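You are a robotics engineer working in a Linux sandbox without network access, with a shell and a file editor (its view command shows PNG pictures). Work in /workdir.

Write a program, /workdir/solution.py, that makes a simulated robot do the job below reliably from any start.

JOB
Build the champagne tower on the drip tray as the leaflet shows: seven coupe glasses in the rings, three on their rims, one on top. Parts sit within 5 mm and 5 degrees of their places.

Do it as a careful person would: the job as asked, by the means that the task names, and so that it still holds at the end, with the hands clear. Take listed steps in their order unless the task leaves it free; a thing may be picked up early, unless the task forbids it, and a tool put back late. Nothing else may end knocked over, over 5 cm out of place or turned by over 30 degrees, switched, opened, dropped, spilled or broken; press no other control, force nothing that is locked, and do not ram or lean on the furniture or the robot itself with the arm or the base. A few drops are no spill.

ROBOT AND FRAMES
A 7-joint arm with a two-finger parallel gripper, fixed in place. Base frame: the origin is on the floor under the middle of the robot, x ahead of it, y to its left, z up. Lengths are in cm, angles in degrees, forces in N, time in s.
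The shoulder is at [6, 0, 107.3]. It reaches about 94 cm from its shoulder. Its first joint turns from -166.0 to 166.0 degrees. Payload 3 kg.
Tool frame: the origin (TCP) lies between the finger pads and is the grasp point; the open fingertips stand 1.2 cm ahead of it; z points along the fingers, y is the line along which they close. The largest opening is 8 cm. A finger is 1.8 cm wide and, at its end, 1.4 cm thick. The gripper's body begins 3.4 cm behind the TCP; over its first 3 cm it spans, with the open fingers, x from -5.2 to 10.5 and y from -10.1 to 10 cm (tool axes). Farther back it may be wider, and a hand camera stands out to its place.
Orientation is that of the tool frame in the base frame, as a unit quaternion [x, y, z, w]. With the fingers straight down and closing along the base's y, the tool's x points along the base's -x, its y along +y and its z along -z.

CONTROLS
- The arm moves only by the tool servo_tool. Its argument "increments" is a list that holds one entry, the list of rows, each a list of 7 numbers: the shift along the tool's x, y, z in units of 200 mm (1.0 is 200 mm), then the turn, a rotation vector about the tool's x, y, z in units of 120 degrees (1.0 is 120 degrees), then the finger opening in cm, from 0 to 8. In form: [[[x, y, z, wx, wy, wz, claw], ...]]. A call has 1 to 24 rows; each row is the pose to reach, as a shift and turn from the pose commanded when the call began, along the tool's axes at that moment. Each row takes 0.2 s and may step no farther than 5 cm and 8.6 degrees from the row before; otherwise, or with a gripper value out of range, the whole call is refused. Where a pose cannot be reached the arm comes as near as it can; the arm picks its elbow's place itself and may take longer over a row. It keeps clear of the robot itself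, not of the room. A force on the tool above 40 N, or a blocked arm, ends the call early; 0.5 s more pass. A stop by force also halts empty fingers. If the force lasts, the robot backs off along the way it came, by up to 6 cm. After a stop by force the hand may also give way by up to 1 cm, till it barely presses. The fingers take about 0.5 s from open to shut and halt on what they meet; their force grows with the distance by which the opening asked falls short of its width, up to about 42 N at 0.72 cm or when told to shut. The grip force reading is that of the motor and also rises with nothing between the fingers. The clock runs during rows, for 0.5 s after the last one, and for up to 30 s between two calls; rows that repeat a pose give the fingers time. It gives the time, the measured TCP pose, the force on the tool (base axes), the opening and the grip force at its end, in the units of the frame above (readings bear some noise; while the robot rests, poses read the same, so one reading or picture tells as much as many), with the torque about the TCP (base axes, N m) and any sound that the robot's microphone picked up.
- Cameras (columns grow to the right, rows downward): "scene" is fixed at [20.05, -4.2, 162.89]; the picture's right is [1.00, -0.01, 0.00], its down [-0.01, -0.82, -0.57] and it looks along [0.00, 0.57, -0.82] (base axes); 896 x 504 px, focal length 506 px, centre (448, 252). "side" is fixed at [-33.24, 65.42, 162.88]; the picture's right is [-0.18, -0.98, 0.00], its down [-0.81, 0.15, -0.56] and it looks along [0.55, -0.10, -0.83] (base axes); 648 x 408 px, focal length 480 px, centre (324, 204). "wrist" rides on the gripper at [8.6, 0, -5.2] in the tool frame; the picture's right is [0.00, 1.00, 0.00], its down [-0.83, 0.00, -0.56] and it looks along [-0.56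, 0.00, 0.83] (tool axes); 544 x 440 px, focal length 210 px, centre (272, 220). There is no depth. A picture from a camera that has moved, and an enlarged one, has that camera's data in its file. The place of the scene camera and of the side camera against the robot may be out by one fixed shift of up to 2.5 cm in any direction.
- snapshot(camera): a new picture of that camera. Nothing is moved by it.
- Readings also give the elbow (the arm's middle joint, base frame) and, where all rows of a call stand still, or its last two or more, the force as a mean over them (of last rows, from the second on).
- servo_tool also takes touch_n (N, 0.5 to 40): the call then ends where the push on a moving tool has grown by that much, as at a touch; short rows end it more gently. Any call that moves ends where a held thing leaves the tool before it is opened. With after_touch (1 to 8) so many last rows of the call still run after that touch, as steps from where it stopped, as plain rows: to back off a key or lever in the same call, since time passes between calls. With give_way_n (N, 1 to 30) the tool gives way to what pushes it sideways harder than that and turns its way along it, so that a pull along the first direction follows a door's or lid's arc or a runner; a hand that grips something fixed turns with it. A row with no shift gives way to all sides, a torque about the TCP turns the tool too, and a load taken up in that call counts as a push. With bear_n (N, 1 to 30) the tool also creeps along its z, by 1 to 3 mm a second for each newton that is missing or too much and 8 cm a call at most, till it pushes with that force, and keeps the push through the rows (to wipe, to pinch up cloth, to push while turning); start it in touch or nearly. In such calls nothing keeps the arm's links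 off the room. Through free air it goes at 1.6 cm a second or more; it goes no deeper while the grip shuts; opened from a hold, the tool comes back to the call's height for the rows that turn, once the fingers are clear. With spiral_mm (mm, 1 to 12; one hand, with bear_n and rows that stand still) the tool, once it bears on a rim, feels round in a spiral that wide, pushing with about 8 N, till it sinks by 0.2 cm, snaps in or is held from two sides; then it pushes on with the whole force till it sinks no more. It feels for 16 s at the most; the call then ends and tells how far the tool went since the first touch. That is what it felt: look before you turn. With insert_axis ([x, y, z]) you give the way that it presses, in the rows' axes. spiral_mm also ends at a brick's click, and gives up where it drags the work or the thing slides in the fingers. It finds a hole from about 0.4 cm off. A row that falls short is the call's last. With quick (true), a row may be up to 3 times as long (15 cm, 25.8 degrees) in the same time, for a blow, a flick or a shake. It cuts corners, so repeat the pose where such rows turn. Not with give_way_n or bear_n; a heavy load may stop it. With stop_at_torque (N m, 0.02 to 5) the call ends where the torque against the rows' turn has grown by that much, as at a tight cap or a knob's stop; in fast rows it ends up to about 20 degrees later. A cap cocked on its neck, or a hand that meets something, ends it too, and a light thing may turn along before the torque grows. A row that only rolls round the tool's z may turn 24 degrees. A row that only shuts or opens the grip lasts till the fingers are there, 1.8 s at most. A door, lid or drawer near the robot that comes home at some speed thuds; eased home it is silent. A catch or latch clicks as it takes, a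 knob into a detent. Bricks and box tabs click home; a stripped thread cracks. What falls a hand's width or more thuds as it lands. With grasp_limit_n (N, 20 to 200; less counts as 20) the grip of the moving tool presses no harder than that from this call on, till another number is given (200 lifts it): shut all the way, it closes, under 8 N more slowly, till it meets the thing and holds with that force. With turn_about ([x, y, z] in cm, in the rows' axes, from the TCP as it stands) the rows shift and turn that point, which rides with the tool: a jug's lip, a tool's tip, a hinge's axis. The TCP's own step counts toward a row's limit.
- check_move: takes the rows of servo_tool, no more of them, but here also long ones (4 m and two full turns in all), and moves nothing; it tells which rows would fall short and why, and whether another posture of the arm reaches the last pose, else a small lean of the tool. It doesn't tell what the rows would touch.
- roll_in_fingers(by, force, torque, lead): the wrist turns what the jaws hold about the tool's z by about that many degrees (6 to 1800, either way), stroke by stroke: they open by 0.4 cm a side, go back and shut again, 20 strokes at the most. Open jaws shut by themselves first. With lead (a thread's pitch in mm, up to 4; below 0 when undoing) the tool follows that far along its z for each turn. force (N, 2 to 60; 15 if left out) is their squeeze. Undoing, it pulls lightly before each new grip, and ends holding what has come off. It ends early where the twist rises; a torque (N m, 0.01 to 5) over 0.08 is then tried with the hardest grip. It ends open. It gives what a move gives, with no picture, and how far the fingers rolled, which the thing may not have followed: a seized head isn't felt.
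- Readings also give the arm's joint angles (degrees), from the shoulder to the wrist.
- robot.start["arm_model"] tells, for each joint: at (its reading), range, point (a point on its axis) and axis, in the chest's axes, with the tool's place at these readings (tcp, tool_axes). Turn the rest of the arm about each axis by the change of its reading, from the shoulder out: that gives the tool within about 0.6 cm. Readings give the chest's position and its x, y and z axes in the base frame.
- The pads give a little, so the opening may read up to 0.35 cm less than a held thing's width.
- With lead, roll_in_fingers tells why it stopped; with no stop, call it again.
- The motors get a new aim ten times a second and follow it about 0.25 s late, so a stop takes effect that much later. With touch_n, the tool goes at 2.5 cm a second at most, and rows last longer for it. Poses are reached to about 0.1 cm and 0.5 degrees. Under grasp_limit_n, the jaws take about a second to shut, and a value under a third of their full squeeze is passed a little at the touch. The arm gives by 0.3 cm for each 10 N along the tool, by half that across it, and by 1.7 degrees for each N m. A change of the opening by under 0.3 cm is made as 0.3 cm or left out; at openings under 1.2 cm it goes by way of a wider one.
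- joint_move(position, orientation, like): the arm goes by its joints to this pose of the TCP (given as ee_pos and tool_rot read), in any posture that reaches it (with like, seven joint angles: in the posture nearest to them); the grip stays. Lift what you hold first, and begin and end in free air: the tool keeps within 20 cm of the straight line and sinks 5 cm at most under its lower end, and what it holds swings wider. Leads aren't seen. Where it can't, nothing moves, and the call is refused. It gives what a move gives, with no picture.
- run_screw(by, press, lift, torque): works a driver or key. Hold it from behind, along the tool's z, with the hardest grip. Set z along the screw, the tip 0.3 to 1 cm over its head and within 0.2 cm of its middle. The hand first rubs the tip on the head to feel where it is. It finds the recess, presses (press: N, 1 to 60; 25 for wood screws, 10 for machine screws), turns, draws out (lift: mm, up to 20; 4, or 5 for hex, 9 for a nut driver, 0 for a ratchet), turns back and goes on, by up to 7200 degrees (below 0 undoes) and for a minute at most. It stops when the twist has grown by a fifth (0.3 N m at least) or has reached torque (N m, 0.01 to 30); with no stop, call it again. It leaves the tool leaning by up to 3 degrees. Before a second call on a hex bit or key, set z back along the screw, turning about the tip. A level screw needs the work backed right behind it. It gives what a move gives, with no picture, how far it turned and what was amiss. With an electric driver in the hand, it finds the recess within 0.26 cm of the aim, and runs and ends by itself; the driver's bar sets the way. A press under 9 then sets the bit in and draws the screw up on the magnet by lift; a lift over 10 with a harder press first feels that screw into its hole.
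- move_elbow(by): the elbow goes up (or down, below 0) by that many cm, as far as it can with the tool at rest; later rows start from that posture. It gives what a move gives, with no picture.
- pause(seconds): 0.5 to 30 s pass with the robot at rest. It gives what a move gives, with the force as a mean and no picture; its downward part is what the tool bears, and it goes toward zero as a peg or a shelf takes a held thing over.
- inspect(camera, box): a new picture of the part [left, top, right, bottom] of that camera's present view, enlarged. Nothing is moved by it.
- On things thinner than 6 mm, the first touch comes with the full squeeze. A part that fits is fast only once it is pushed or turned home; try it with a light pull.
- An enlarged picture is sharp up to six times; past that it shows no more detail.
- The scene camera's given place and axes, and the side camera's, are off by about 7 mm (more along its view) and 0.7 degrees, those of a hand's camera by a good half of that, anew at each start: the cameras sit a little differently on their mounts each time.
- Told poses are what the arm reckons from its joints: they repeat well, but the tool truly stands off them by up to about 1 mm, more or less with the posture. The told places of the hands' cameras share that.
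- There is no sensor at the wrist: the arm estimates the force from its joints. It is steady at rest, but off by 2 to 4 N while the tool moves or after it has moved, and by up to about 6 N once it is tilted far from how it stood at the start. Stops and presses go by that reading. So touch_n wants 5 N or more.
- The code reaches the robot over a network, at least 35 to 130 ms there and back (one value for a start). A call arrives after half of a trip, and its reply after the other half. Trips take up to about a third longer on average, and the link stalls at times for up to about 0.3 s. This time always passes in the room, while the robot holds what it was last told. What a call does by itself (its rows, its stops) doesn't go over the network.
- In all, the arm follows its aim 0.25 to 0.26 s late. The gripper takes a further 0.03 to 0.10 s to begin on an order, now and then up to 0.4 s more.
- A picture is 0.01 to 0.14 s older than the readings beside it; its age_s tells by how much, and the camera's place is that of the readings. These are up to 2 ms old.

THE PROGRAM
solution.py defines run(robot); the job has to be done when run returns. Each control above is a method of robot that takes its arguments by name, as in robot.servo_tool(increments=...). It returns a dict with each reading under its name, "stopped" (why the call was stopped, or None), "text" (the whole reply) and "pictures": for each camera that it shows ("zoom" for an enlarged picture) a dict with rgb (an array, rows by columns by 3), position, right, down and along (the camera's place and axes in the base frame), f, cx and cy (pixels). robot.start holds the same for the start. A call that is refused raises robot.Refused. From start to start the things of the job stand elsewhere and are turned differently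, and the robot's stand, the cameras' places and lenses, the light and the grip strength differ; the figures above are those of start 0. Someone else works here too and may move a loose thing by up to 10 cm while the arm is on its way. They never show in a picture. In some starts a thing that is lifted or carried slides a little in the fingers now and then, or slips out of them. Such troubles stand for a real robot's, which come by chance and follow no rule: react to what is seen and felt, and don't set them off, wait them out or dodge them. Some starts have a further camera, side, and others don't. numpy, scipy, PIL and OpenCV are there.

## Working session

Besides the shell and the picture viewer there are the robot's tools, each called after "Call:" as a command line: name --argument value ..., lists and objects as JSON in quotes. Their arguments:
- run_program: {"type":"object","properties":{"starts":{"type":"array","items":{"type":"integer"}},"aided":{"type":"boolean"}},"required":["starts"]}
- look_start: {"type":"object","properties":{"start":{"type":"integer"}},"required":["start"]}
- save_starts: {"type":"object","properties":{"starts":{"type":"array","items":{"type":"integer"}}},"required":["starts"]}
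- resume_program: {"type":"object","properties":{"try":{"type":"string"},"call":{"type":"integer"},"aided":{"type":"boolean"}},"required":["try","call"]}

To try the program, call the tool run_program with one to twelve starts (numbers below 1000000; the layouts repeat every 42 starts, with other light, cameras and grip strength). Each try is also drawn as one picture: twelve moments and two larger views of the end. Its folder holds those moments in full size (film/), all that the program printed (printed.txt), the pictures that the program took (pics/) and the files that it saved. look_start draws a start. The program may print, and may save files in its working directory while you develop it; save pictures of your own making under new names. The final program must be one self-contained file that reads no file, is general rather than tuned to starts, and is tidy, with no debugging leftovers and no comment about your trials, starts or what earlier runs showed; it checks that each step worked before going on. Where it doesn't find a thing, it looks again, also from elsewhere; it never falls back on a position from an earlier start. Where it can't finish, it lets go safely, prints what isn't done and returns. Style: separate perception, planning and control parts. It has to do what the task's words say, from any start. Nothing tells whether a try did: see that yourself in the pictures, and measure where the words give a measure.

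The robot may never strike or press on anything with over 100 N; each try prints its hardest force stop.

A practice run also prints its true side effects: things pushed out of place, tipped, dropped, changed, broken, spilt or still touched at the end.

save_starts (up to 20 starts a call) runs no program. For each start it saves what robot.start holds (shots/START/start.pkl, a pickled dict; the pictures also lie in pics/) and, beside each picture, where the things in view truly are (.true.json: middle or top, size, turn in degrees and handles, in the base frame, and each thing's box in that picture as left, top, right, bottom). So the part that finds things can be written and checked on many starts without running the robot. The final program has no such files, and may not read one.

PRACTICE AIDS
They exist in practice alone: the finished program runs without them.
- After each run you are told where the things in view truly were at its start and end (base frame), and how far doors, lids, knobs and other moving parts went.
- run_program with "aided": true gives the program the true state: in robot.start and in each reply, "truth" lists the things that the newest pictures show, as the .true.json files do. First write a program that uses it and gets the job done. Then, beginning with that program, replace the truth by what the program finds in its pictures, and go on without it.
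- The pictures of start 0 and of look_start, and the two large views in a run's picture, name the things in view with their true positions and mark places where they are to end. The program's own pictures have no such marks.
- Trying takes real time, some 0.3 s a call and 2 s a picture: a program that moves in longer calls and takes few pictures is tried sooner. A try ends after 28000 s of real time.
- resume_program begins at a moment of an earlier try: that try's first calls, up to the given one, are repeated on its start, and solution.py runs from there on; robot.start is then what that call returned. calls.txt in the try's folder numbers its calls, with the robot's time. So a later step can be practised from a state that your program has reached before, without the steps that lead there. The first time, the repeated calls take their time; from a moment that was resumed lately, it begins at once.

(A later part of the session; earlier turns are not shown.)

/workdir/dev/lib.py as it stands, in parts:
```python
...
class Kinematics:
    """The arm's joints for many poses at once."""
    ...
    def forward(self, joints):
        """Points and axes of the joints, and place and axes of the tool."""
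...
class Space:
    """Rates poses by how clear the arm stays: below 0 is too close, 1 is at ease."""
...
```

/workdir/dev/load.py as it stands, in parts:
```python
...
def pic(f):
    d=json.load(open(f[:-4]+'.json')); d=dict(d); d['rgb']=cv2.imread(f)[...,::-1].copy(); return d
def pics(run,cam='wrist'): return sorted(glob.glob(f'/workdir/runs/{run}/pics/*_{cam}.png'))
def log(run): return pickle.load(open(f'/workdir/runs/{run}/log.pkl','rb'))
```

```bash
cd /workdir && cat src/4_control.py src/5_job.py dev/hook.py build.sh
```

```text
# ---------------------------------------------------------------------------------------------
# Control
# ---------------------------------------------------------------------------------------------

class Arm:
    """Moves the tool through poses and keeps track of the pose that is commanded."""

    ROWS = 24
    GRIP_FORCE = 22.0
    TOUCH_FORCE = 6.0

    def __init__(self, robot, kinematics):
        self.robot, self.kinematics, self.ways = robot, kinematics, kinematics.ways
        self.reading = robot.start
        self.aim = self.pose
        self.opening = 8.0

    @property
    def pose(self):
        return Pose(np.array(self.reading["ee_pos"], float), Rotation.from_quat(self.reading["tool_rot"]).as_matrix())

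    @property
    def width(self):
        return float(self.reading["grip_width"])

    def rows(self, poses):
        return [[[*map(float, self.aim.axes.T @ (pose.place - self.aim.place) / 20.0),
                  *map(float, turn_vector(self.aim.axes.T @ pose.axes) / 120.0), float(self.opening)]
                 for pose in poses]]

    def send(self, poses, **options):
        """One call. Tells whether it ran to its end."""
        self.reading = self.robot.servo_tool(increments=self.rows(poses), **options)
        pose, goal = self.pose, poses[-1]
        miss, twist = pose.place - goal.place, turn_vector(goal.axes.T @ pose.axes)
        arrived = not self.reading["stopped"] and np.linalg.norm(miss) < 1.0 and np.linalg.norm(twist) < 4.0
        self.aim = Pose(goal.place + 0.3 * miss, goal.axes @ turn(0.3 * twist)) if arrived else pose
        return arrived

    def eased(self, start, goal, speed):
        """Runs of rows from start to goal, each of which begins and ends gently."""
        steps = self.ways.steps(start, goal, 4.5 * speed, 7.8 * speed)
        parts = int(steps // (self.ROWS - 3)) + 1
        count = int(np.ceil(steps / parts + 1.6)) if steps > 0.3 else 1
        pace = np.minimum(1.0, 0.4 * np.minimum(np.arange(count, 0, -1), np.arange(1, count + 1)))
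        return [self.ways.between(start, goal, (part + np.cumsum(pace) / pace.sum()) / parts) for part in range(parts)]

    def move(self, *goals, speed=1.0):
        """Go through the goals in free air."""
        calls = [[]]
        for start, goal in zip((self.aim, *goals), goals):
            for run in self.eased(start, goal, speed):
                if len(calls[-1]) + len(run) > self.ROWS:
                    calls.append([])
                calls[-1] += run
        if len(calls[-1]) < self.ROWS:
            calls[-1].append(goals[-1])
        for call in calls:
            if not self.send(call):
                raise Trouble(f"the arm stopped on its way ({self.reading['stopped']})")

    def rise_to(self, z):
        """Go straight up to this height, or as far as the arm gets."""
        poses = [self.aim.at_height(height) for height in np.arange(z, self.aim.place[2], -2.0)]
        if poses and (reached := self.kinematics.inverse(poses)[1]).any():
            self.move(poses[reached.argmax()], speed=0.7)

    def feel(self, goal, step):
        """Go slowly to the goal and stop at a touch. Tells whether the goal was reached."""
        count = int(np.clip(np.ceil(np.linalg.norm(goal.place - self.aim.place) / step), 1, self.ROWS))
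        return self.send(self.ways.between(self.aim, goal, np.arange(1, count + 1) / count),
                         touch_n=self.TOUCH_FORCE)

    def set_fingers(self, opening):
        self.opening = opening
        self.send([self.aim] * 3, grasp_limit_n=self.GRIP_FORCE)

    def raise_elbow(self):
        """Return to the posture that the plans count on. The tool has to be in free air."""
        (joints,), (reached,) = self.kinematics.inverse([self.aim])
        planned, present = self.kinematics.forward(np.array([joints, self.reading["joint angles"]]))[0]
        elbow_drift, wrist_drift = np.linalg.norm(planned - present, axis=1)[3:5]
        if reached and (elbow_drift > 8.0 or wrist_drift > 1.2):
            try:
                self.reading = self.robot.joint_move(
                    position=self.aim.place.tolist(), like=joints.tolist(),
                    orientation=Rotation.from_matrix(self.aim.axes).as_quat().tolist())
            except self.robot.Refused:
                self.reading = self.robot.move_elbow(by=20.0)
            self.aim = self.pose


class Surveyor:
    """Takes the hand camera round to find the tray, the leaflet, the glasses and the free room."""

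    LOWEST = 38.0           # over the table, for ways that count on nothing but TALLEST
    TRAY_VIEWS = [(34, 95, 0), (19, 140, 18), (19, 220, -18), (34, 265, 0), (34, 350, 0)]   # height, wrist, lean
    TABLE_VIEWS = [(-15, 8, 38), (-34, 12, 38), (-54, -2, 38), (-34, -16, 38), (-36, -26, 58), (-46, -4, 58),
                   (-30, 16, 58), (0, 12, 58), (-12, -10, 58), (0, -32, 58), (16, -10, 58), (32, 16, 58),
                   (44, -4, 58), (36, -26, 58), (32, -16, 38), (34, 12, 38), (15, 8, 38)]     # right, back, height

    def __init__(self, robot, arm):
        self.robot, self.arm = robot, arm
        self.shoulder = arm.kinematics.shoulder
        self.mount = np.zeros(6)

    def look(self):
        return View(self.robot.snapshot(camera="wrist")["pictures"]["wrist"], self.mount)

    def look_from(self, pose):
        self.arm.move(pose)
        self.arm.raise_elbow()
        return self.look()

    def over(self, point, height, wrist, lean):
        return Pose(point + height * UP, pointing_down(heading(point - self.shoulder) + wrist) @ turn([0.0, lean, 0.0]))

    def tray_guesses(self):
        """Rough places of the tray: from the fixed cameras, then from a sweep of the hand camera."""
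        heights = self.shoulder[2] + np.arange(-46.0, -15.0, 3.0)
        for camera in sorted(set(self.robot.start["pictures"]) - {"wrist"}):
            view = View(self.robot.snapshot(camera=camera)["pictures"][camera])
            yield spot_tray(view, self.shoulder, 90.0, heights)
        self.arm.rise_to(self.shoulder[2] + 15.0)
        for swing in heading(self.arm.aim.place - self.shoulder) + np.array([0.0, -35.0, 35.0]):
            view = self.look_from(self.over(self.shoulder + 45.0 * unit(swing), 15.0, 180.0, 0.0))
            yield spot_tray(view, self.shoulder, 90.0, heights)

    def study_tray(self):
        """Find the tray and calibrate the hand camera on it: (tray, views)."""
        for score, rough in self.tray_guesses():
            if score < 0.35:
                continue
            self.arm.rise_to(rough[2] + 40.0)
            views = [self.look_from(self.over(rough, 40.0, 180.0, 0.0))]
            tray = find_tray(views[0], rough, 15.0, rough[2] + np.arange(-8.0, 9.0, 2.0))
            if tray is None:
                continue
            views += [self.look_from(self.over(tray.centre, *view)) for view in self.TRAY_VIEWS]
            guesses = [find_tray(view, tray.centre, 18.0, tray.centre[2] + np.arange(-2.0, 3.0, 2.0)) or tray
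                       for view in views]
            tray, mount, support = fit_tray(views, guesses, self.mount)
            if support > 0.7:
                self.mount = mount
                return tray, views
        raise Trouble("the drip tray was not found")

    def study_table(self, tray, yaw, offset):
        """Views from above. Where the robot's own frame is in the way, the view is taken from lower down."""
        views = []
        for right, back, height in self.TABLE_VIEWS:
            point = tray.centre + right * unit(yaw - 90.0) + back * unit(yaw)
            for z in (max(height + offset, self.LOWEST), self.LOWEST):
                try:
                    views.append(self.look_from(overhead_pose(self.arm.kinematics, point + z * UP)))
                    break
                except Trouble:
                    self.arm.move(self.arm.aim.at_height(point[2] + self.LOWEST))
        return views


class Builder:
    """Builds the tower glass by glass and checks each step."""

    GLASSES = 11
    SETBACKS = 8
    HOVER = 4.5             # over the grip, for a close look with the fingertips clear of the rim
    WELL_PLACED = 0.3

    def __init__(self, robot):
        self.arm = Arm(robot, Kinematics(robot.start))
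        self.surveyor = Surveyor(robot, self.arm)
        self.tray = self.planner = None
        self.slots, self.built, self.loose, self.spots = [], [], [], []
        self.transfer = self.held = None

    def survey(self):
        """Find the tray, the leaflet, the glasses and the free room."""
        self.tray, views = self.surveyor.study_tray()
        colour = table_colour(views, self.tray)
        leaflet = find_leaflet(views, self.tray, colour)
        self.take_stock(leaflet.yaw if leaflet else heading(self.tray.centre - self.arm.ways.shoulder), views)

    def take_stock(self, yaw, views):
        kinematics = self.arm.kinematics
        for offset in (0.0, -4.0):
            views = views + self.surveyor.study_table(self.tray, yaw, offset)
            self.follow_tray(views)
            colour = table_colour(views, self.tray)
            self.loose, leaflet = gather_glasses(views, self.tray), find_leaflet(views, self.tray, colour)
            self.count_built(views)
            if leaflet and len(self.loose) + len(self.built) >= self.GLASSES:
                break
        if leaflet is None:
            raise Trouble("the leaflet was not found")
        heights = map_heights(views, self.tray, leaflet, self.loose, colour, kinematics.shoulder)
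        self.planner = Planner(Space(kinematics, self.tray, heights), self.tray, leaflet)
        if not self.built:
            self.slots = self.planner.slots()

    def follow_tray(self, views):
        """If the tray has been moved, move the tower's places with it."""
        old = self.tray
        views = sorted(views[-len(Surveyor.TABLE_VIEWS):], key=lambda view: level_distance(view.place, old.centre))[:4]
        if sum(tray_in_place(view, old) for view in views) >= 2:
            return
        found = next(filter(None, (find_tray(view, old.centre, 30.0, old.centre[2:]) for view in views)), None)
        if found is None:
            raise Trouble("the drip tray is gone")
        found, _, _ = fit_tray(views, [found] * len(views), free_height=False)
        spin = wrap(found.yaw - old.yaw, 60.0)
        self.tray = Tray(found.centre, old.yaw + spin)
        self.slots = [found.centre + turn(spin * UP) @ (slot - old.centre) for slot in self.slots]

    def count_built(self, views):
        """See which places are filled. A glass that stands amiss in the next one counts as loose."""
        self.built = []
        for slot in self.slots:
            foot = agreed_foot(views, slot)
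            if foot is None:
                break
            if level_distance(foot, slot) > 1.5 * self.WELL_PLACED:
                self.loose.append(foot)
                break
            self.built.append(foot)

    def go_over(self, pose):
        """Take the empty hand to a place above the pose."""
        route = self.planner.empty_route(self.arm.aim, pose.shifted(self.HOVER * UP), self.loose + self.built)
        if route is None:
            raise Trouble("there is no clear way to the glass")
        self.arm.move(route[0])
        self.arm.opening = 8.0
        self.arm.move(route[1])
        self.arm.raise_elbow()

    def still_there(self, foot):
        """Look at the glasses near this one. Gives its exact foot, or None if any of them was moved."""
        view, before = self.surveyor.look(), self.loose
        self.loose = follow_glasses(view, before, np.array([*foot[:2], self.tray.centre[2]]), self.tray)
        if any(all(new is not old for old in before) for new in self.loose):
            return None
        exact, support = fit_standing(view, foot)
        if support < 0.45:
            raise Trouble("a glass is not where it was")
        return exact

    def pick(self):
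        """Take the glass. Tells whether things were still as the plan had them."""
        arm, grip, foot, yaw = self.arm, self.transfer.grip, self.transfer.source, self.transfer.pick_yaw
        self.go_over(grip.pose(foot, yaw))
        for _ in range(2):
            foot = self.still_there(foot)
            if foot is None:
                return False
            arm.opening = grip.opening
            arm.move(grip.pose(foot, yaw).shifted(self.HOVER * UP), speed=0.7)
        if not arm.feel(grip.pose(foot, yaw), 0.4):
            raise Trouble("the fingers met something above the glass")
        arm.set_fingers(grip.closing)
        if not grip.holds(arm.width):
            raise Trouble("the fingers did not close on the glass")
        self.held = Held(Glass(foot, UP), arm.pose)
        self.loose = without(self.loose, foot)
        if off_tray(foot, self.tray):
            self.spots = without(self.spots, foot) + [foot]
        return True

    def carry(self, target, *goals, speed):
        """Move with the glass and see how it sits in the fingers. Gives the pose that stands it on the target."""
        arm, grip = self.arm, self.transfer.grip
        arm.move(*goals, speed=speed)
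        if not grip.holds(arm.width):
            raise Trouble("the glass has left the fingers")
        view = self.surveyor.look()
        glass, support = follow_held(view, self.held.at(arm.pose), arm.pose.axes[:, 1])
        if support < 0.4:
            raise Trouble("the glass can't be made out in the fingers")
        self.held = Held(glass, arm.pose)
        if not off_tray(target, self.tray) and not tray_in_place(view, self.tray):
            raise Trouble("the tray is not where it was")
        seat = seating(arm.pose, glass, target)
        if self.planner.space.ease([seat], grip.opening, self.loose + self.built)[0] < -0.3:
            raise Trouble("the glass sits too crooked in the fingers")
        return seat

    def place(self, target, yaw):
        """Stand the held glass on the target and see where it stands."""
        arm, grip = self.arm, self.transfer.grip
        route = self.planner.loaded_route(arm.aim, grip.pose(target, yaw), grip, self.held.at(arm.aim),
                                          self.loose + self.built)
        if route is None:
            raise Trouble("there is no clear way for the glass")
        seat = self.carry(target, *route, speed=0.5)
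        arm.move(seat.at_height(arm.aim.place[2]), speed=0.3)
        for _ in range(3):
            seat = self.carry(target, seat.shifted(2.0 * UP), speed=0.3)
            if self.touch_down(seat):
                break
        else:
            raise Trouble("the glass does not sit down in its place")
        arm.set_fingers(grip.opening)
        self.held = None
        arm.move(arm.aim.shifted(self.HOVER * UP), speed=0.3)
        foot, support = fit_standing(self.surveyor.look(), target)
        if support < 0.45:
            raise Trouble("the glass does not stand where it was put")
        return foot

    def touch_down(self, seat):
        """Lower the glass till it stands. Tells whether that was at the right height."""
        arm = self.arm
        arm.move(seat.shifted(2.0 * UP), speed=0.3)
        return (arm.feel(seat.shifted(0.6 * UP), 0.3) and not arm.feel(seat.shifted(-0.4 * UP), 0.05)
                and abs(arm.pose.place[2] - seat.place[2]) < 0.22 and self.transfer.grip.holds(arm.width))

    def step(self):
        """One transfer towards the next place of the tower."""
        slot = self.slots[len(self.built)]
        self.transfer = self.planner.next_transfer(slot, self.loose, self.built, self.spots)
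        if self.transfer is None:
            raise Trouble("no glass can be brought to the next place")
        if self.pick():
            foot = self.place(self.transfer.target, self.transfer.place_yaw)
            well_placed = np.linalg.norm(foot - slot) < self.WELL_PLACED
            (self.built if well_placed else self.loose).append(foot)

    def let_go(self):
        """Put a glass that is still held back where it came from, and take the hand up."""
        arm = self.arm
        if self.held and self.transfer.grip.holds(arm.width):
            try:
                self.place(self.transfer.source, self.transfer.pick_yaw)
            except Trouble:
                arm.feel(arm.aim.at_height(self.tray.centre[2] + GLASS_HEIGHT - 2.0), 0.3)
        self.held = None
        if self.transfer:
            arm.set_fingers(self.transfer.grip.opening)
            arm.move(arm.aim.shifted(self.HOVER * UP), speed=0.3)
            arm.opening = 8.0
            arm.rise_to(self.tray.centre[2] + Surveyor.LOWEST)

    def build(self):
        self.survey()
        setbacks = 0
        for _ in range(4 * self.GLASSES):
            try:
                self.step()
            except Trouble as trouble:
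                self.let_go()
                setbacks += 1
                if setbacks > self.SETBACKS:
                    raise
                print(f"Looking round again: {trouble}.")
                self.take_stock(self.planner.leaflet.yaw, [])
            if len(self.built) == self.GLASSES:
                self.arm.rise_to(self.tray.centre[2] + Surveyor.LOWEST + 4.0)
                return
        raise Trouble("the glasses don't stay in their places")


def run(robot):
    builder = Builder(robot)
    try:
        builder.build()
    except Trouble as trouble:
        print(f"Not done: {trouble}; {len(builder.built)} of {Builder.GLASSES} glasses stand in the tower.")
    else:
        print("The tower stands.")


# ======== dev hook ========
import pickle as _pk, time as _tm, traceback as _tb
np.set_printoptions(precision=2,suppress=True,linewidth=250)
_LOG=[]; _OUT=open('dev.txt','w'); _S={'n':0,'truth':[]}
def _p(*a): print(f"[{_S['n']}]",*a,file=_OUT,flush=True)
class _Spy:
    def __init__(s,r): s._r=r; s.start=r.start; s.Refused=r.Refused
    def __getattr__(s,name):
        f=getattr(s._r,name)
        def g(**k):
            _S['n']+=1
            try: r=f(**k)
            except s._r.Refused as e: _p('REFUSED',name,e); raise
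            if r.get('truth'): _S['truth']=r['truth']
            if 'ee_pos' in r: _S['r']=r
            _LOG.append((_S['n'],name,{a:b for a,b in k.items()},{a:b for a,b in r.items() if a!='pictures'}))
            if r.get('stopped') and 'as much as was asked' not in r['stopped']: _p('stop:',r['stopped'][:150],r.get('ee_pos'),r.get('wrist_force'),r.get('grip_width'))
            if name in('joint_move','move_elbow'): _p(name,r['joint angles'])
            for l in r['text'].split('\n'):
                if any(w in l.lower() for w in('sound','heard','thud','short')): _p('text:',l[:200])
            return r
        return g
def _near(p):
    G=[t for t in _S['truth'] if t['name']=='coupe glass']
    if not G: return ''
    t=min(G,key=lambda t:np.linalg.norm(np.array(t['centre'])-p)); return f"err {p-np.array(t['centre'])} tilt {t['tilt']}"
def _wrap(cls,name,after):
    f=getattr(cls,name)
    def g(s,*a,**k):
        try: r=f(s,*a,**k)
        except Trouble as e: _p('TROUBLE in',name,e); raise
        after(s,r,*a); return r
    setattr(cls,name,g)
def _sv(s,r,*a):
    _p('tray',s.tray.centre,'%.1f'%s.tray.yaw,'mount',s.surveyor.mount,'leaflet',s.planner.leaflet.edge,s.planner.leaflet.yaw,len(s.loose),'loose',len(s.built),'built')
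    _S['survey']=_S.get('survey') or dict(tray=(s.tray.centre,s.tray.yaw),mount=s.surveyor.mount,loose=list(s.loose),leaflet=(s.planner.leaflet.edge,s.planner.leaflet.yaw),heights=_S.get('H'),n=_S['n'])
_mh=map_heights
def map_heights(*a): _S['H']=_mh(*a); return _S['H']
_wrap(Builder,'take_stock',_sv)
def _nt(s,T,slot,loose,built,*a):
    if T is None: return
    P=[T.grip.pose(T.source,T.pick_yaw),T.grip.pose(T.target,T.place_yaw)]
    _p('PLAN',len(built),'slot' if T.target is slot else 'STAGE',T.grip,T.source,'r%.0f'%level_distance(T.source,s.ways.shoulder),'->',T.target,'psi',np.array([s.ways.numbers(p)[3] for p in P]).round(),'ease',s.space.ease(P,T.grip.opening,without(loose+built,T.source)))
_wrap(Planner,'next_transfer',_nt)
_wrap(Builder,'still_there',lambda s,r,f:_p('  see','MOVED' if r is None else f'{r-f} {_near(r+4.4*UP)}'))
_wrap(Builder,'pick',lambda s,r:_p('  grip',s.arm.width,s.arm.reading['grasp_force'],s.arm.reading['joint angles']))
_fg=follow_held
def follow_held(view,guess,h):
    g,sup=_fg(view,guess,h); _p('  held d',g.foot-guess.foot,'tilt %.1f sup %.2f'%(g.tilt,sup),_near(g.foot+4.4*g.axis),'w',_S['r']['grip_width']); return g,sup
_wrap(Builder,'place',lambda s,r,t,y:_p('  placed off',r-t,'target',_near(t+4.4*UP)))
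_wrap(Builder,'touch_down',lambda s,r,seat:_p('  touch',r,'%.2f'%(s.arm.pose.place[2]-seat.place[2]),s.arm.reading['wrist_force']))
_run=run
def run(robot):
    t=_tm.time()
    try: _run(_Spy(robot))
    except Exception: _p(_tb.format_exc()); raise
    finally:
        _p('real %.0f s'%(_tm.time()-t)); _pk.dump(dict(log=_LOG,survey=_S.get('survey'),start={a:b for a,b in robot.start.items() if a!='pictures'}),open('log.pkl','wb'))
#!/bin/bash
cd /workdir; cat src/*.py > dev/lib.py
if [ "$1" = final ]; then cp dev/lib.py solution.py; else cat dev/lib.py dev/hook.py > solution.py; fi
python -m pyflakes solution.py 2>/dev/null; python -c "import ast;ast.parse(open('solution.py').read())"; wc -l solution.py
```

```bash
cd /workdir && cat dev/sum.py dev/load.py dev/draw.py dev/t_plan.py; ls runs/012_start6 runs/012_start6/film; tail -30 runs/012_start6/dev.txt; cat runs/012_start6/printed.txt | tail
```

```text
"""short account of runs: python dev/sum.py 012"""
import sys,glob,re,pickle,numpy as np
np.set_printoptions(precision=2,suppress=True)
for d in sorted(glob.glob(f'/workdir/runs/{sys.argv[1]}_*'),key=lambda d:int(d.split('start')[1])):
    try: T=open(d+'/dev.txt').read().split('\n')
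    except: print(d,'no log'); continue
    vec=lambda l,k:np.array(re.search(k+r' \[([^\]]*)\]',l).group(1).split(),float)
    off=[np.linalg.norm(vec(l,'placed off')) for l in T if 'placed off' in l]
    err=[np.linalg.norm(vec(l,'err')[:2]) for l in T if 'placed off' in l and 'err' in l]
    tz=[float(l.split()[3]) for l in T if '  touch' in l]
    print(d.split('/')[-1],open(d+'/printed.txt').read().strip().split('\n')[-1][:90],'| off %.2f true %.2f touch %.2f..%.2f'%(max(off,default=0),max(err,default=0),min(tz,default=0),max(tz,default=0)),T[-2])
    for l in T:
        odd=any(w in l for w in('TROUBLE','MOVED','STAGE','stop:','text:','REFUSED','Error','touch False'))
        if '  held' in l: odd=np.linalg.norm(vec(l,'held d'))>0.25 or float(l.split('sup ')[1][:4])<0.5
        if 'placed off' in l: odd=np.linalg.norm(vec(l,'placed off'))>0.2
        if odd: print('    ',l[:190])
import json,glob,cv2,pickle,numpy as np
def pic(f):
    d=json.load(open(f[:-4]+'.json')); d=dict(d); d['rgb']=cv2.imread(f)[...,::-1].copy(); return d
def pics(run,cam='wrist'): return sorted(glob.glob(f'/workdir/runs/{run}/pics/*_{cam}.png'))
def log(run): return pickle.load(open(f'/workdir/runs/{run}/log.pkl','rb'))
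from lib import *
def draw(H,tray,T,extra=(),S=4):
    im=cv2.resize(cv2.applyColorMap((H*8).astype(np.uint8),cv2.COLORMAP_JET),None,fx=S,fy=S,interpolation=cv2.INTER_NEAREST)
    px=lambda p:(int((p[1]-tray.centre[1]+ROOM_HALF+.5)*S),int((p[0]-tray.centre[0]+ROOM_HALF+.5)*S))
    for t in T:
        if 'yaw' not in t: continue
        if t['name'] in('coupe glass','drip tray'): cv2.circle(im,px(t['centre']),int(t['size'][0]/2*S),(255,255,255),1); continue
        Q=turn([0,0,t['yaw']])[:2,:2]
        cv2.polylines(im,[np.array([px(t['centre'][:2]+Q@np.array([i*t['size'][0],j*t['size'][1]])/2) for i,j in((1,1),(1,-1),(-1,-1),(-1,1))])],True,(255,255,255),1)
    for p in extra: cv2.circle(im,px(p),3,(255,0,255),-1)
    cv2.circle(im,px([6,0]),8,(255,255,255),-1)
    return im
import sys,pickle,time,glob; sys.path.insert(0,'dev'); sys.path.insert(0,'.')
from lib import *; from truth import truth; from mont import montage; from draw import draw
np.set_printoptions(precision=1,suppress=True,linewidth=200)
ims=[]
for s in (4,6,8,20,24):
    L=pickle.load(open(f'runs/009_start{s}/log.pkl','rb')); tray=Tray(*L['tray']); K=Kinematics(pickle.load(open(f'shots/{s}/start.pkl','rb')))
    V=[View(p,L['mount']) for tag,p in L['log'] if tag in('pan','grid')]
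    col=table_colour(V,tray); lf=find_leaflet(V,tray,col)
    loose=[np.array([*t['centre'][:2],tray.centre[2]]) for t in truth(s) if t['name']=='coupe glass']
    t=time.time(); H=map_heights(V,tray,lf,loose,col,K.shoulder); ims.append(draw(H,tray,truth(s)+L['truth']))
    P=Planner(Space(K,tray,H),tray,lf); slots=P.slots(); print(s,time.time()-t); built=[]; spots=[]
    if len(sys.argv)>1: continue
    for slot in slots:
        while 1:
            t=time.time(); T=P.next_transfer(slot,loose,built,spots)
            if T is None: print('NONE'); break
            a,b=T.grip.pose(T.source,T.pick_yaw),T.grip.pose(T.target,T.place_yaw); f=without(loose+built,T.source)
            r=P.loaded_route(a,b,T.grip,Glass(T.source,UP),f)
            print('  ',len(built),'stage' if T.target is not slot else '     ',T.grip,'r %.0f'%level_distance(T.source,K.shoulder),'psi %.0f %.0f'%(K.ways.numbers(a)[3],K.ways.numbers(b)[3]),P.space.ease([a,b],T.grip.opening,f),'z %.0f'%r[0].place[2],'%.1fs'%(time.time()-t))
            loose=without(loose,T.source); spots.append(T.source)
            if T.target is slot: built.append(slot); break
            loose.append(T.target)
montage(ims,'v/m2.png',3)
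runs/012_start6:
calls.txt
dev.txt
film
film.png
log.pkl
pics
printed.txt
solution.py

runs/012_start6/film:
00_0s.png
01_20s.png
02_45s.png
03_71s.png
04_97s.png
05_128s.png
06_157s.png
07_204s.png
08_254s.png
09_317s.png
10_395s.png
11_483s.png
[213]   placed off [-0.08 -0.01  0.  ] target err [ 0.08  0.15 -0.04] tilt 0
[213] PLAN 8 slot Grip(side=0, lean=0) [30.44 49.66 73.96] r55 -> [49.68 20.45 83.26] psi [216. 215.] ease [1. 1.]
[216]   see [-0.12 -0.01  0.  ] err [-0.08  0.15 -0.04] tilt 0
[218]   see [ 0.02 -0.01  0.  ] err [-0.06  0.14 -0.04] tilt 0
[221]   grip 7.17 18.7 [59.5, 25.1, 4.1, 126.2, -3.7, 28.9, -33.4]
[224]   held d [-0.05  0.04 -0.05] tilt 0.4 sup 0.93 err [ 0.03  0.2  -0.08] tilt 0 w 7.17
[227]   held d [ 0.01  0.05 -0.02] tilt 0.6 sup 0.93 err [-0.01  0.13 -0.12] tilt 0 w 7.17
[230]   touch True -0.06 [-0.6, 1.1, 3.2]
[233]   placed off [-0.04 -0.    0.  ] target err [-0.02  0.15 -0.04] tilt 0
[233] PLAN 9 slot Grip(side=0, lean=0) [43.24 -8.28 73.96] r38 -> [43.1  16.65 83.26] psi [123. 151.] ease [0.79 1.  ]
[236]   see [ 0.07 -0.03  0.  ] err [ 0.01  0.09 -0.04] tilt 0
[238]   see [ 0.05 -0.08  0.  ] err [ 0.06  0.01 -0.04] tilt 0
[241]   grip 7.22 18.9 [0.2, 6.8, -11.6, 158.7, 5.1, 14.8, 53.8]
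[244]   held d [-0.01 -0.06 -0.02] tilt 0.8 sup 0.78 err [ 0.06  0.06 -0.06] tilt 0 w 7.22
[247]   held d [ 0.09  0.08 -0.03] tilt 0.5 sup 0.72 err [ 0.09  0.07 -0.11] tilt 0 w 7.22
[250]   touch True -0.05 [0.0, 1.2, 1.8]
[253]   placed off [-0.11  0.02  0.  ] target err [ 0.1   0.15 -0.04] tilt 0
[253] PLAN 10 slot Grip(side=0, lean=-12) [ 73.28 -10.44  73.96] r68 -> [47.48 16.65 92.06] psi [264. 263.] ease [0.86 1.  ]
[255] stop: stopped in row 13: the force on the tool passed its limit at 69 N (the readings are from after the stop); the commanded pose is now the measured one [72.45, -9.01, 108.15] [-1.4, 0.4, 0.7] 8.01
[255] TROUBLE in pick the arm stopped on its way (stopped in row 13: the force on the tool passed its limit at 69 N (the readings are from after the stop); the commanded pose is now the measured one)
[258] stop: stopped in row 4: the force on the tool passed its limit at 40 N (the readings are from after the stop); the commanded pose is now the measured one [71.87, -6.79, 112.81] [-2.7, 1.3, -0.4] 8.01
[281] joint_move [6.7, -57.1, -1.4, 140.3, -10.9, 63.2, -163.1]
[286] joint_move [-31.8, -39.2, -0.8, 131.1, -9.3, 54.0, -164.3]
[289] REFUSED joint_move it found no way there; nothing moved
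[290] move_elbow [-12.9, -61.2, -16.4, 138.3, -35.5, 73.1, -142.5]
[293] REFUSED joint_move it found no way there; nothing moved
[294] move_elbow [-11.7, -57.4, -18.7, 167.1, -39.0, 39.8, -141.9]
[297] joint_move [-15.8, -16.1, -1.7, 141.8, -17.5, 20.3, -155.7]
[300] TROUBLE in take_stock the drip tray is gone
[300] real 318 s
Looking round again: the arm stopped on its way (stopped in row 13: the force on the tool passed its limit at 69 N (the readings are from after the stop); the commanded pose is now the measured one).
Not done: the drip tray is gone; 10 of 11 glasses stand in the tower.
```

View /workdir/runs/012_start6/film.png

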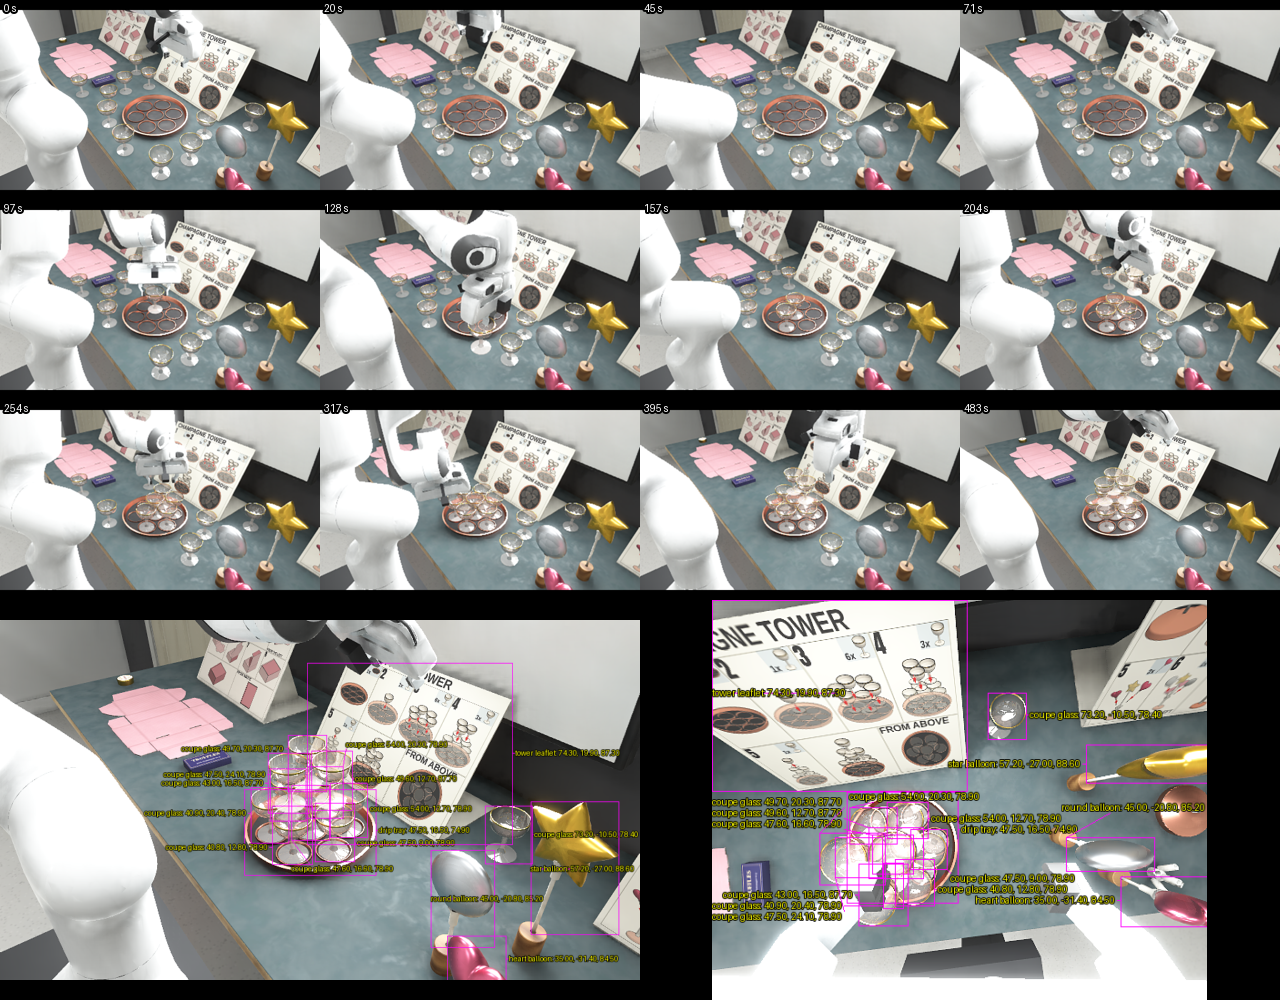

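```bash
cd /workdir && python - <<'E'
import sys; sys.path.insert(0,'dev')
from load import *
import numpy as np
np.set_printoptions(precision=1,suppress=True,linewidth=200)
L=log('012_start6')
print({k:v for k,v in L['survey'].items() if k!='heights'})
for n,name,k,r in L['log']:
    if 251<=n<=260:
        print(n,name,r.get('ee_pos'),r.get('tool_rot'),r.get('joint angles'),r.get('elbow'),r.get('wrist_force'),r.get('ft_torque'),r.get('stopped'), len(k.get('increments',[[]])[0]))
print(L['log'][254][3]['text'][:1500])
print(L['start']['truth'])
E
```

```text
{'tray': (array([47.5, 16.7, 74. ]), np.float64(29.9810668736081)), 'mount': array([-0.1, -0.1,  0.2,  0.1, -0.5, -0.2]), 'loose': [array([36.5, 33.6, 74. ]), array([47.4, 39.7, 74. ]), array([28.4,  8.1, 74. ]), array([ 73.3, -10.4,  74. ]), array([58.5, 36.6, 74. ]), array([30.4, 49.7, 74. ]), array([30.8, 24.1, 74. ]), array([61.1, 51.8, 74. ]), array([43.2, -8.3, 74. ]), array([32.5, -6.9, 74. ]), array([55.9, -2.7, 74. ])], 'leaflet': (array([64.8, 19.8, 74. ]), np.float64(2.0)), 'n': 58}
251 servo_tool [42.95, 16.6, 91.24] [0.045, 0.999, 0.0, 0.002] [24.7, -7.7, -0.5, 154.9, -0.4, 32.7, 29.6] [9.6, 1.6, 139.7] [0.2, 1.1, 1.6] [0.0, 0.01, -0.22] None 3
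252 servo_tool [42.93, 16.61, 95.71] [0.045, 0.999, 0.0, 0.002] [24.5, -14.3, -0.2, 153.3, -0.3, 40.8, 29.5] [6.18, 0.1, 140.0] [0.4, -0.4, 0.0] [0.14, 0.05, -0.03] None 6
253 snapshot None None None None None None None 0
254 servo_tool [42.89, 16.53, 107.98] [0.044, 0.999, 0.0, 0.002] [23.9, -25.5, 0.2, 143.5, 0.0, 61.9, 29.2] [0.3, -2.5, 139.42] [-1.6, 0.1, -0.9] [0.19, -0.1, -0.24] None 6
255 servo_tool [72.45, -9.01, 108.15] [-0.587, 0.803, 0.061, 0.081] [5.0, 21.8, -18.9, 89.2, 19.7, 70.4, -91.6] [25.1, -1.01, 133.8] [-1.4, 0.4, 0.7] [0.04, -0.31, -0.05] stopped in row 13: the force on the tool passed its limit at 69 N (the readings are from after the stop); the commanded pose is now the measured one 13
256 servo_tool [72.45, -9.01, 108.03] [-0.586, 0.804, 0.062, 0.08] [5.0, 21.9, -18.9, 89.1, 19.6, 70.5, -91.4] [25.21, -1.03, 133.69] [-0.5, -0.4, 0.5] [0.11, -0.08, -0.09] None 3
257 servo_tool [72.12, -9.01, 112.05] [-0.582, 0.807, 0.066, 0.078] [4.5, 20.6, -18.8, 85.0, 18.8, 76.0, -89.5] [24.61, -1.2, 134.09] [-13.3, 0.3, -11.0] [0.55, 0.23, -0.28] None 6
258 servo_tool [71.87, -6.79, 112.81] [-0.627, 0.774, 0.051, 0.072] [6.1, 18.9, -17.7, 86.3, 16.3, 75.3, -92.8] [23.79, -0.58, 134.68] [-2.7, 1.3, -0.4] [0.2, -0.23, -0.15] stopped in row 4: the force on the tool passed its limit at 40 N (the readings are from after the stop); the commanded pose is now the measured one 21
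259 servo_tool [71.81, -6.75, 111.82] [-0.628, 0.774, 0.054, 0.069] [6.1, 19.2, -17.5, 87.2, 16.3, 74.6, -92.9] [23.99, -0.59, 134.6] [-0.3, 0.6, 1.3] [0.03, -0.14, -0.15] None 2
260 servo_tool [51.31, 29.55, 111.86] [0.935, 0.188, 0.294, -0.059] [33.6, -15.8, -0.8, 141.5, -17.1, 20.7, -155.9] [5.51, -0.49, 140.0] [-1.5, 0.0, 1.7] [0.17, 0.07, -0.26] None 20
clock: 432.3
ee_pos: [72.12, -9.01, 112.05]
tool_rot: [-0.582, 0.807, 0.066, 0.078]
wrist_force: [-13.3, 0.3, -11.0]
ft_torque: [0.55, 0.23, -0.28]
grip_width: 8.01
grasp_force: 0.1
joint angles: [4.5, 20.6, -18.8, 85.0, 18.8, 76.0, -89.5]
elbow: [24.61, -1.2, 134.09]
joints allow a turn about the tool's z of: [220.0, -120.0]
chest position: [-0.01, -0.0, 107.3]
chest axes: [[1.0, 0.0, 0.0002], [0.0, 1.0, 0.0], [-0.0002, 0.0, 1.0]]
stops so far: 1, the hardest at 69 N
[{'name': 'drip tray', 'centre': [47.5, 16.5, 74.9], 'size': [25.8, 25.8, 1.9], 'yaw': -90.0, 'tilt': 0, 'foot_top_z': [74.0, 75.9]}, {'name': 'coupe glass', 'centre': [47.4, 39.6, 78.4], 'size': [7.3, 7.3, 8.8], 'yaw': -89.0, 'tilt': 0, 'foot_top_z': [74.0, 82.8]}, {'name': 'coupe glass', 'centre': [43.3, -8.4, 78.4], 'size': [7.3, 7.3, 8.8], 'yaw': -101.0, 'tilt': 0, 'foot_top_z': [74.0, 82.8]}, {'name': 'coupe glass', 'centre': [36.5, 33.5, 78.4], 'size': [7.3, 7.3, 8.8], 'yaw': -90.0, 'tilt': 0, 'foot_top_z': [74.0, 82.8]}, {'name': 'coupe glass', 'centre': [28.5, 8.0, 78.4], 'size': [7.3, 7.3, 8.8], 'yaw': -104.0, 'tilt': 0, 'foot_top_z': [74.0, 82.8]}, {'name': 'coupe glass', 'centre': [58.5, 36.4, 78.4], 'size': [7.3, 7.3, 8.8], 'yaw': 175.0, 'tilt': 0, 'foot_top_z': [74.0, 82.8]}, {'name': 'coupe glass', 'centre': [55.9, -2.8, 78.4], 'size': [7.3, 7.3, 8.8], 'yaw': -120.0, 'tilt': 0, 'foot_top_z': [74.0, 82.8]}, {'name': 'coupe glass', 'centre':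 [30.4, 49.5, 78.4], 'size': [7.3, 7.3, 8.8], 'yaw': -134.0, 'tilt': 0, 'foot_top_z': [74.0, 82.8]}, {'name': 'coupe glass', 'centre': [32.5, -7.0, 78.4], 'size': [7.3, 7.3, 8.8], 'yaw': 69.0, 'tilt': 0, 'foot_top_z': [74.0, 82.8]}, {'name': 'coupe glass', 'centre': [61.1, 51.7, 78.4], 'size': [7.3, 7.3, 8.8], 'yaw': 156.0, 'tilt': 0, 'foot_top_z': [74.0, 82.8]}, {'name': 'coupe glass', 'centre': [73.2, -10.5, 78.4], 'size': [7.3, 7.3, 8.8], 'yaw': -48.0, 'tilt': 0, 'foot_top_z': [74.0, 82.8]}, {'name': 'coupe glass', 'centre': [30.8, 23.9, 78.4], 'size': [7.3, 7.3, 8.8], 'yaw': -88.0, 'tilt': 0, 'foot_top_z': [74.0, 82.8]}, {'name': 'tower leaflet', 'centre': [74.3, 19.9, 87.3], 'size': [42.0, 19.3, 26.5], 'yaw': -88.0, 'tilt': 0, 'foot_top_z': [74.0, 100.5]}, {'name': 'round balloon', 'centre': [45.0, -20.8, 85.2], 'size': [9.6, 3.8, 21.2], 'yaw': -88.0, 'tilt': 1, 'foot_top_z': [74.5, 95.9]}, {'name': 'star balloon', 'centre': [57.2, -27.0, 88.6], 'size': [11.9, 3.8, 27.9], 'yaw': -95.0, 'tilt': 1, 'foot_top_z': [74.6, 102.5]}]
```

```bash
cd /workdir && python - <<'E'
import sys; sys.path.insert(0,'dev')
from load import *
from lib import *
from mont import montage
np.set_printoptions(precision=1,suppress=True,linewidth=200)
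L=log('012_start6')
K=Kinematics(L['start'])
for n,name,k,r in L['log']:
    if n in(255,257,258):
        pts,ax,pl,ta=K.forward(np.array([r['joint angles']]))
        print(n,pts[0][3:],pl,ta[0].T.round(2))
        H=pl[0]+Space.HAND@ta[0].T
        print('hand max x',H[H[:,0].argmax()])
import glob
print(sorted(glob.glob('runs/012_start6/pics/*'))[-30:])
E
cat mont.py; ls shots/6 shots/6/pics
```

```text
255 [[ 25.2  -1.  133.7]
 [ 63.  -10.1 128.5]
 [ 63.  -10.1 128.5]
 [ 71.9 -10.9 117.9]] [[ 72.5  -9.  108.1]] [[-0.3 -0.9 -0.2]
 [-0.9  0.3  0. ]
 [ 0.1  0.2 -1. ]]
hand max x [ 83.1  -9.7 112. ]
257 [[ 24.6  -1.2 134.1]
 [ 62.8 -10.3 132.5]
 [ 62.8 -10.3 132.5]
 [ 71.7 -10.9 121.9]] [[ 72.2  -8.9 112.1]] [[-0.3 -0.9 -0.2]
 [-0.9  0.3  0. ]
 [ 0.1  0.2 -1. ]]
hand max x [ 82.8  -9.7 115.9]
258 [[ 23.9  -0.6 134.7]
 [ 62.4  -8.  133.1]
 [ 62.4  -8.  133.1]
 [ 71.4  -8.5 122.6]] [[ 71.9  -6.8 112.8]] [[-0.2 -1.  -0.2]
 [-1.   0.2 -0. ]
 [ 0.1  0.2 -1. ]]
hand max x [ 82.5  -6.3 116.8]
['runs/012_start6/pics/305_wrist.json', 'runs/012_start6/pics/305_wrist.png', 'runs/012_start6/pics/307_wrist.json', 'runs/012_start6/pics/307_wrist.png', 'runs/012_start6/pics/309_wrist.json', 'runs/012_start6/pics/309_wrist.png', 'runs/012_start6/pics/311_wrist.json', 'runs/012_start6/pics/311_wrist.png', 'runs/012_start6/pics/313_wrist.json', 'runs/012_start6/pics/313_wrist.png', 'runs/012_start6/pics/315_wrist.json', 'runs/012_start6/pics/315_wrist.png', 'runs/012_start6/pics/317_wrist.json', 'runs/012_start6/pics/317_wrist.png', 'runs/012_start6/pics/319_wrist.json', 'runs/012_start6/pics/319_wrist.png', 'runs/012_start6/pics/323_wrist.json', 'runs/012_start6/pics/323_wrist.png', 'runs/012_start6/pics/325_wrist.json', 'runs/012_start6/pics/325_wrist.png', 'runs/012_start6/pics/328_wrist.json',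 'runs/012_start6/pics/328_wrist.png', 'runs/012_start6/pics/332_wrist.json', 'runs/012_start6/pics/332_wrist.png', 'runs/012_start6/pics/336_wrist.json', 'runs/012_start6/pics/336_wrist.png', 'runs/012_start6/pics/339_wrist.json', 'runs/012_start6/pics/339_wrist.png', 'runs/012_start6/pics/341_wrist.json', 'runs/012_start6/pics/341_wrist.png']
import sys, cv2, numpy as np
def montage(files,out,cols,w=None):
    ims=[cv2.imread(f) if isinstance(f,str) else f for f in files]
    if w: ims=[cv2.resize(i,(w,int(i.shape[0]*w/i.shape[1])),interpolation=cv2.INTER_AREA if w<i.shape[1] else cv2.INTER_CUBIC) for i in ims]
    H=max(i.shape[0] for i in ims); W=max(i.shape[1] for i in ims)
    rows=(len(ims)+cols-1)//cols
    M=np.zeros((rows*H,cols*W,3),np.uint8)
    for k,i in enumerate(ims): M[k//cols*H:k//cols*H+i.shape[0],k%cols*W:k%cols*W+i.shape[1]]=i
    cv2.imwrite(out,M)
if __name__=='__main__':
    montage(sys.argv[4:],sys.argv[1],int(sys.argv[2]),int(sys.argv[3]) or None)
shots/6:
pics
start.pkl

shots/6/pics:
000_scene.json
000_scene.png
000_scene.true.json
000_side.json
000_side.png
000_side.true.json
000_wrist.json
000_wrist.png
000_wrist.true.json
```

```bash
cd /workdir && python - <<'E'
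import sys; sys.path.insert(0,'dev')
from load import *
from mont import montage
F=pics('012_start6')
print(len(F))
for i,f in enumerate(F[:26]): print(i,f[-14:],np.round(pic(f)['position'],0),np.round(pic(f)['along'],1))
E
python mont.py v/m.png 2 640 shots/6/pics/000_scene.png shots/6/pics/000_side.png shots/6/pics/000_wrist.png
```

```text
91
0 /000_wrist.png [ 43.  11. 106.] [ 0.6  0.  -0.8]
1 /004_wrist.png [ 37.  11. 122.] [ 0.5  0.2 -0.8]
2 /007_wrist.png [ 43.  25. 113.] [ 0.3 -0.5 -0.8]
3 /009_wrist.png [ 41.  19. 101.] [ 0.3 -0.1 -1. ]
4 /012_wrist.png [43.  9. 96.] [ 0.4  0.7 -0.6]
5 /014_wrist.png [ 50.   9. 113.] [-0.2  0.5 -0.8]
6 /017_wrist.png [ 56.  19. 113.] [-0.5 -0.1 -0.8]
7 /019_wrist.png [ 55.  31. 121.] [ 0.  0. -1.]
8 /022_wrist.png [ 60.  51. 121.] [ 0.  0. -1.]
9 /024_wrist.png [ 44.  70. 121.] [ 0.  0. -1.]
10 /028_wrist.png [ 31.  50. 121.] [ 0.  0. -1.]
11 /030_wrist.png [ 21.  52. 141.] [ 0.  0. -1.]
12 /032_wrist.png [ 43.  62. 141.] [ 0.  0. -1.]
13 /035_wrist.png [ 63.  47. 141.] [ 0.  0. -1.]
14 /038_wrist.png [ 60.  16. 141.] [ 0.  0. -1.]
15 /041_wrist.png [ 38.  28. 141.] [ 0.  0. -1.]
16 /044_wrist.png [ 26.  32. 141.] [ 0.  0. -1.]
17 /048_wrist.png [ 44.  -0. 141.] [ 0. -0. -1.]
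18 /050_wrist.png [ 64. -15. 141.] [ 0. -0. -1.]
19 /054_wrist.png [ 45. -28. 141.] [ 0. -0. -1.]
20 /058_wrist.png [ 30. -30. 141.] [ 0. -0. -1.]
21 /063_wrist.png [ 40. -21. 121.] [ 0. -0. -1.]
22 /066_wrist.png [ 61. -18. 121.] [ 0. -0. -1.]
23 /069_wrist.png [ 56.   1. 121.] [ 0. -0. -1.]
24 /075_wrist.png [ 26.   5. 117.] [-0. -0. -1.]
25 /077_wrist.png [26.  5. 96.] [-0. -0. -1.]
```

View /workdir/v/m.png

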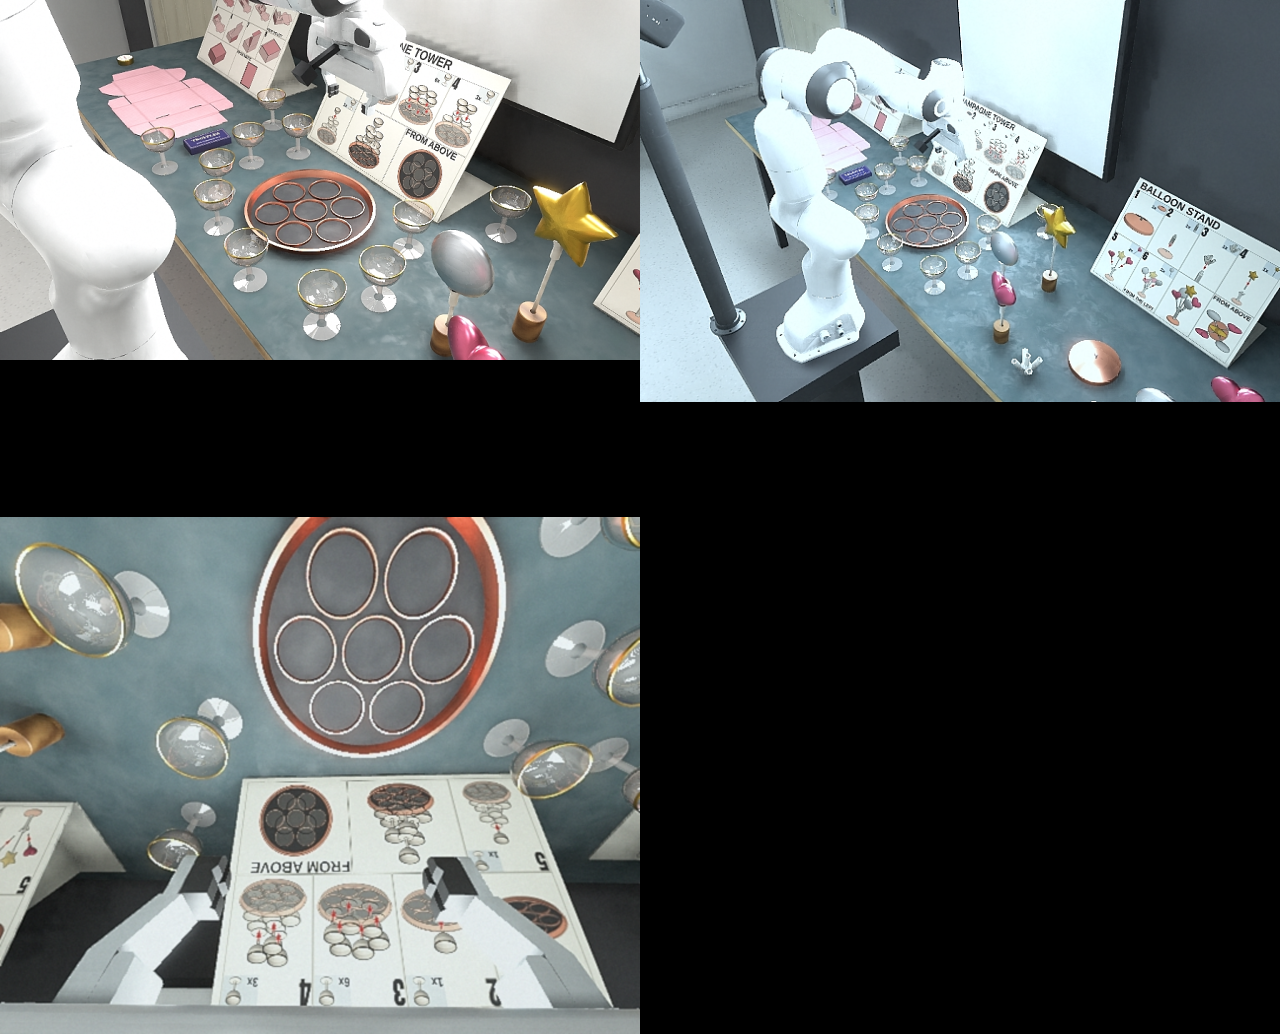

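```bash
cd /workdir && ls shots/*/pics/000_side.png | wc -l; python mont.py v/m.png 5 380 $(for i in $(seq 0 39); do ls shots/$i/pics/000_side.png 2>/dev/null; done | head -25)
```

```text
40
```

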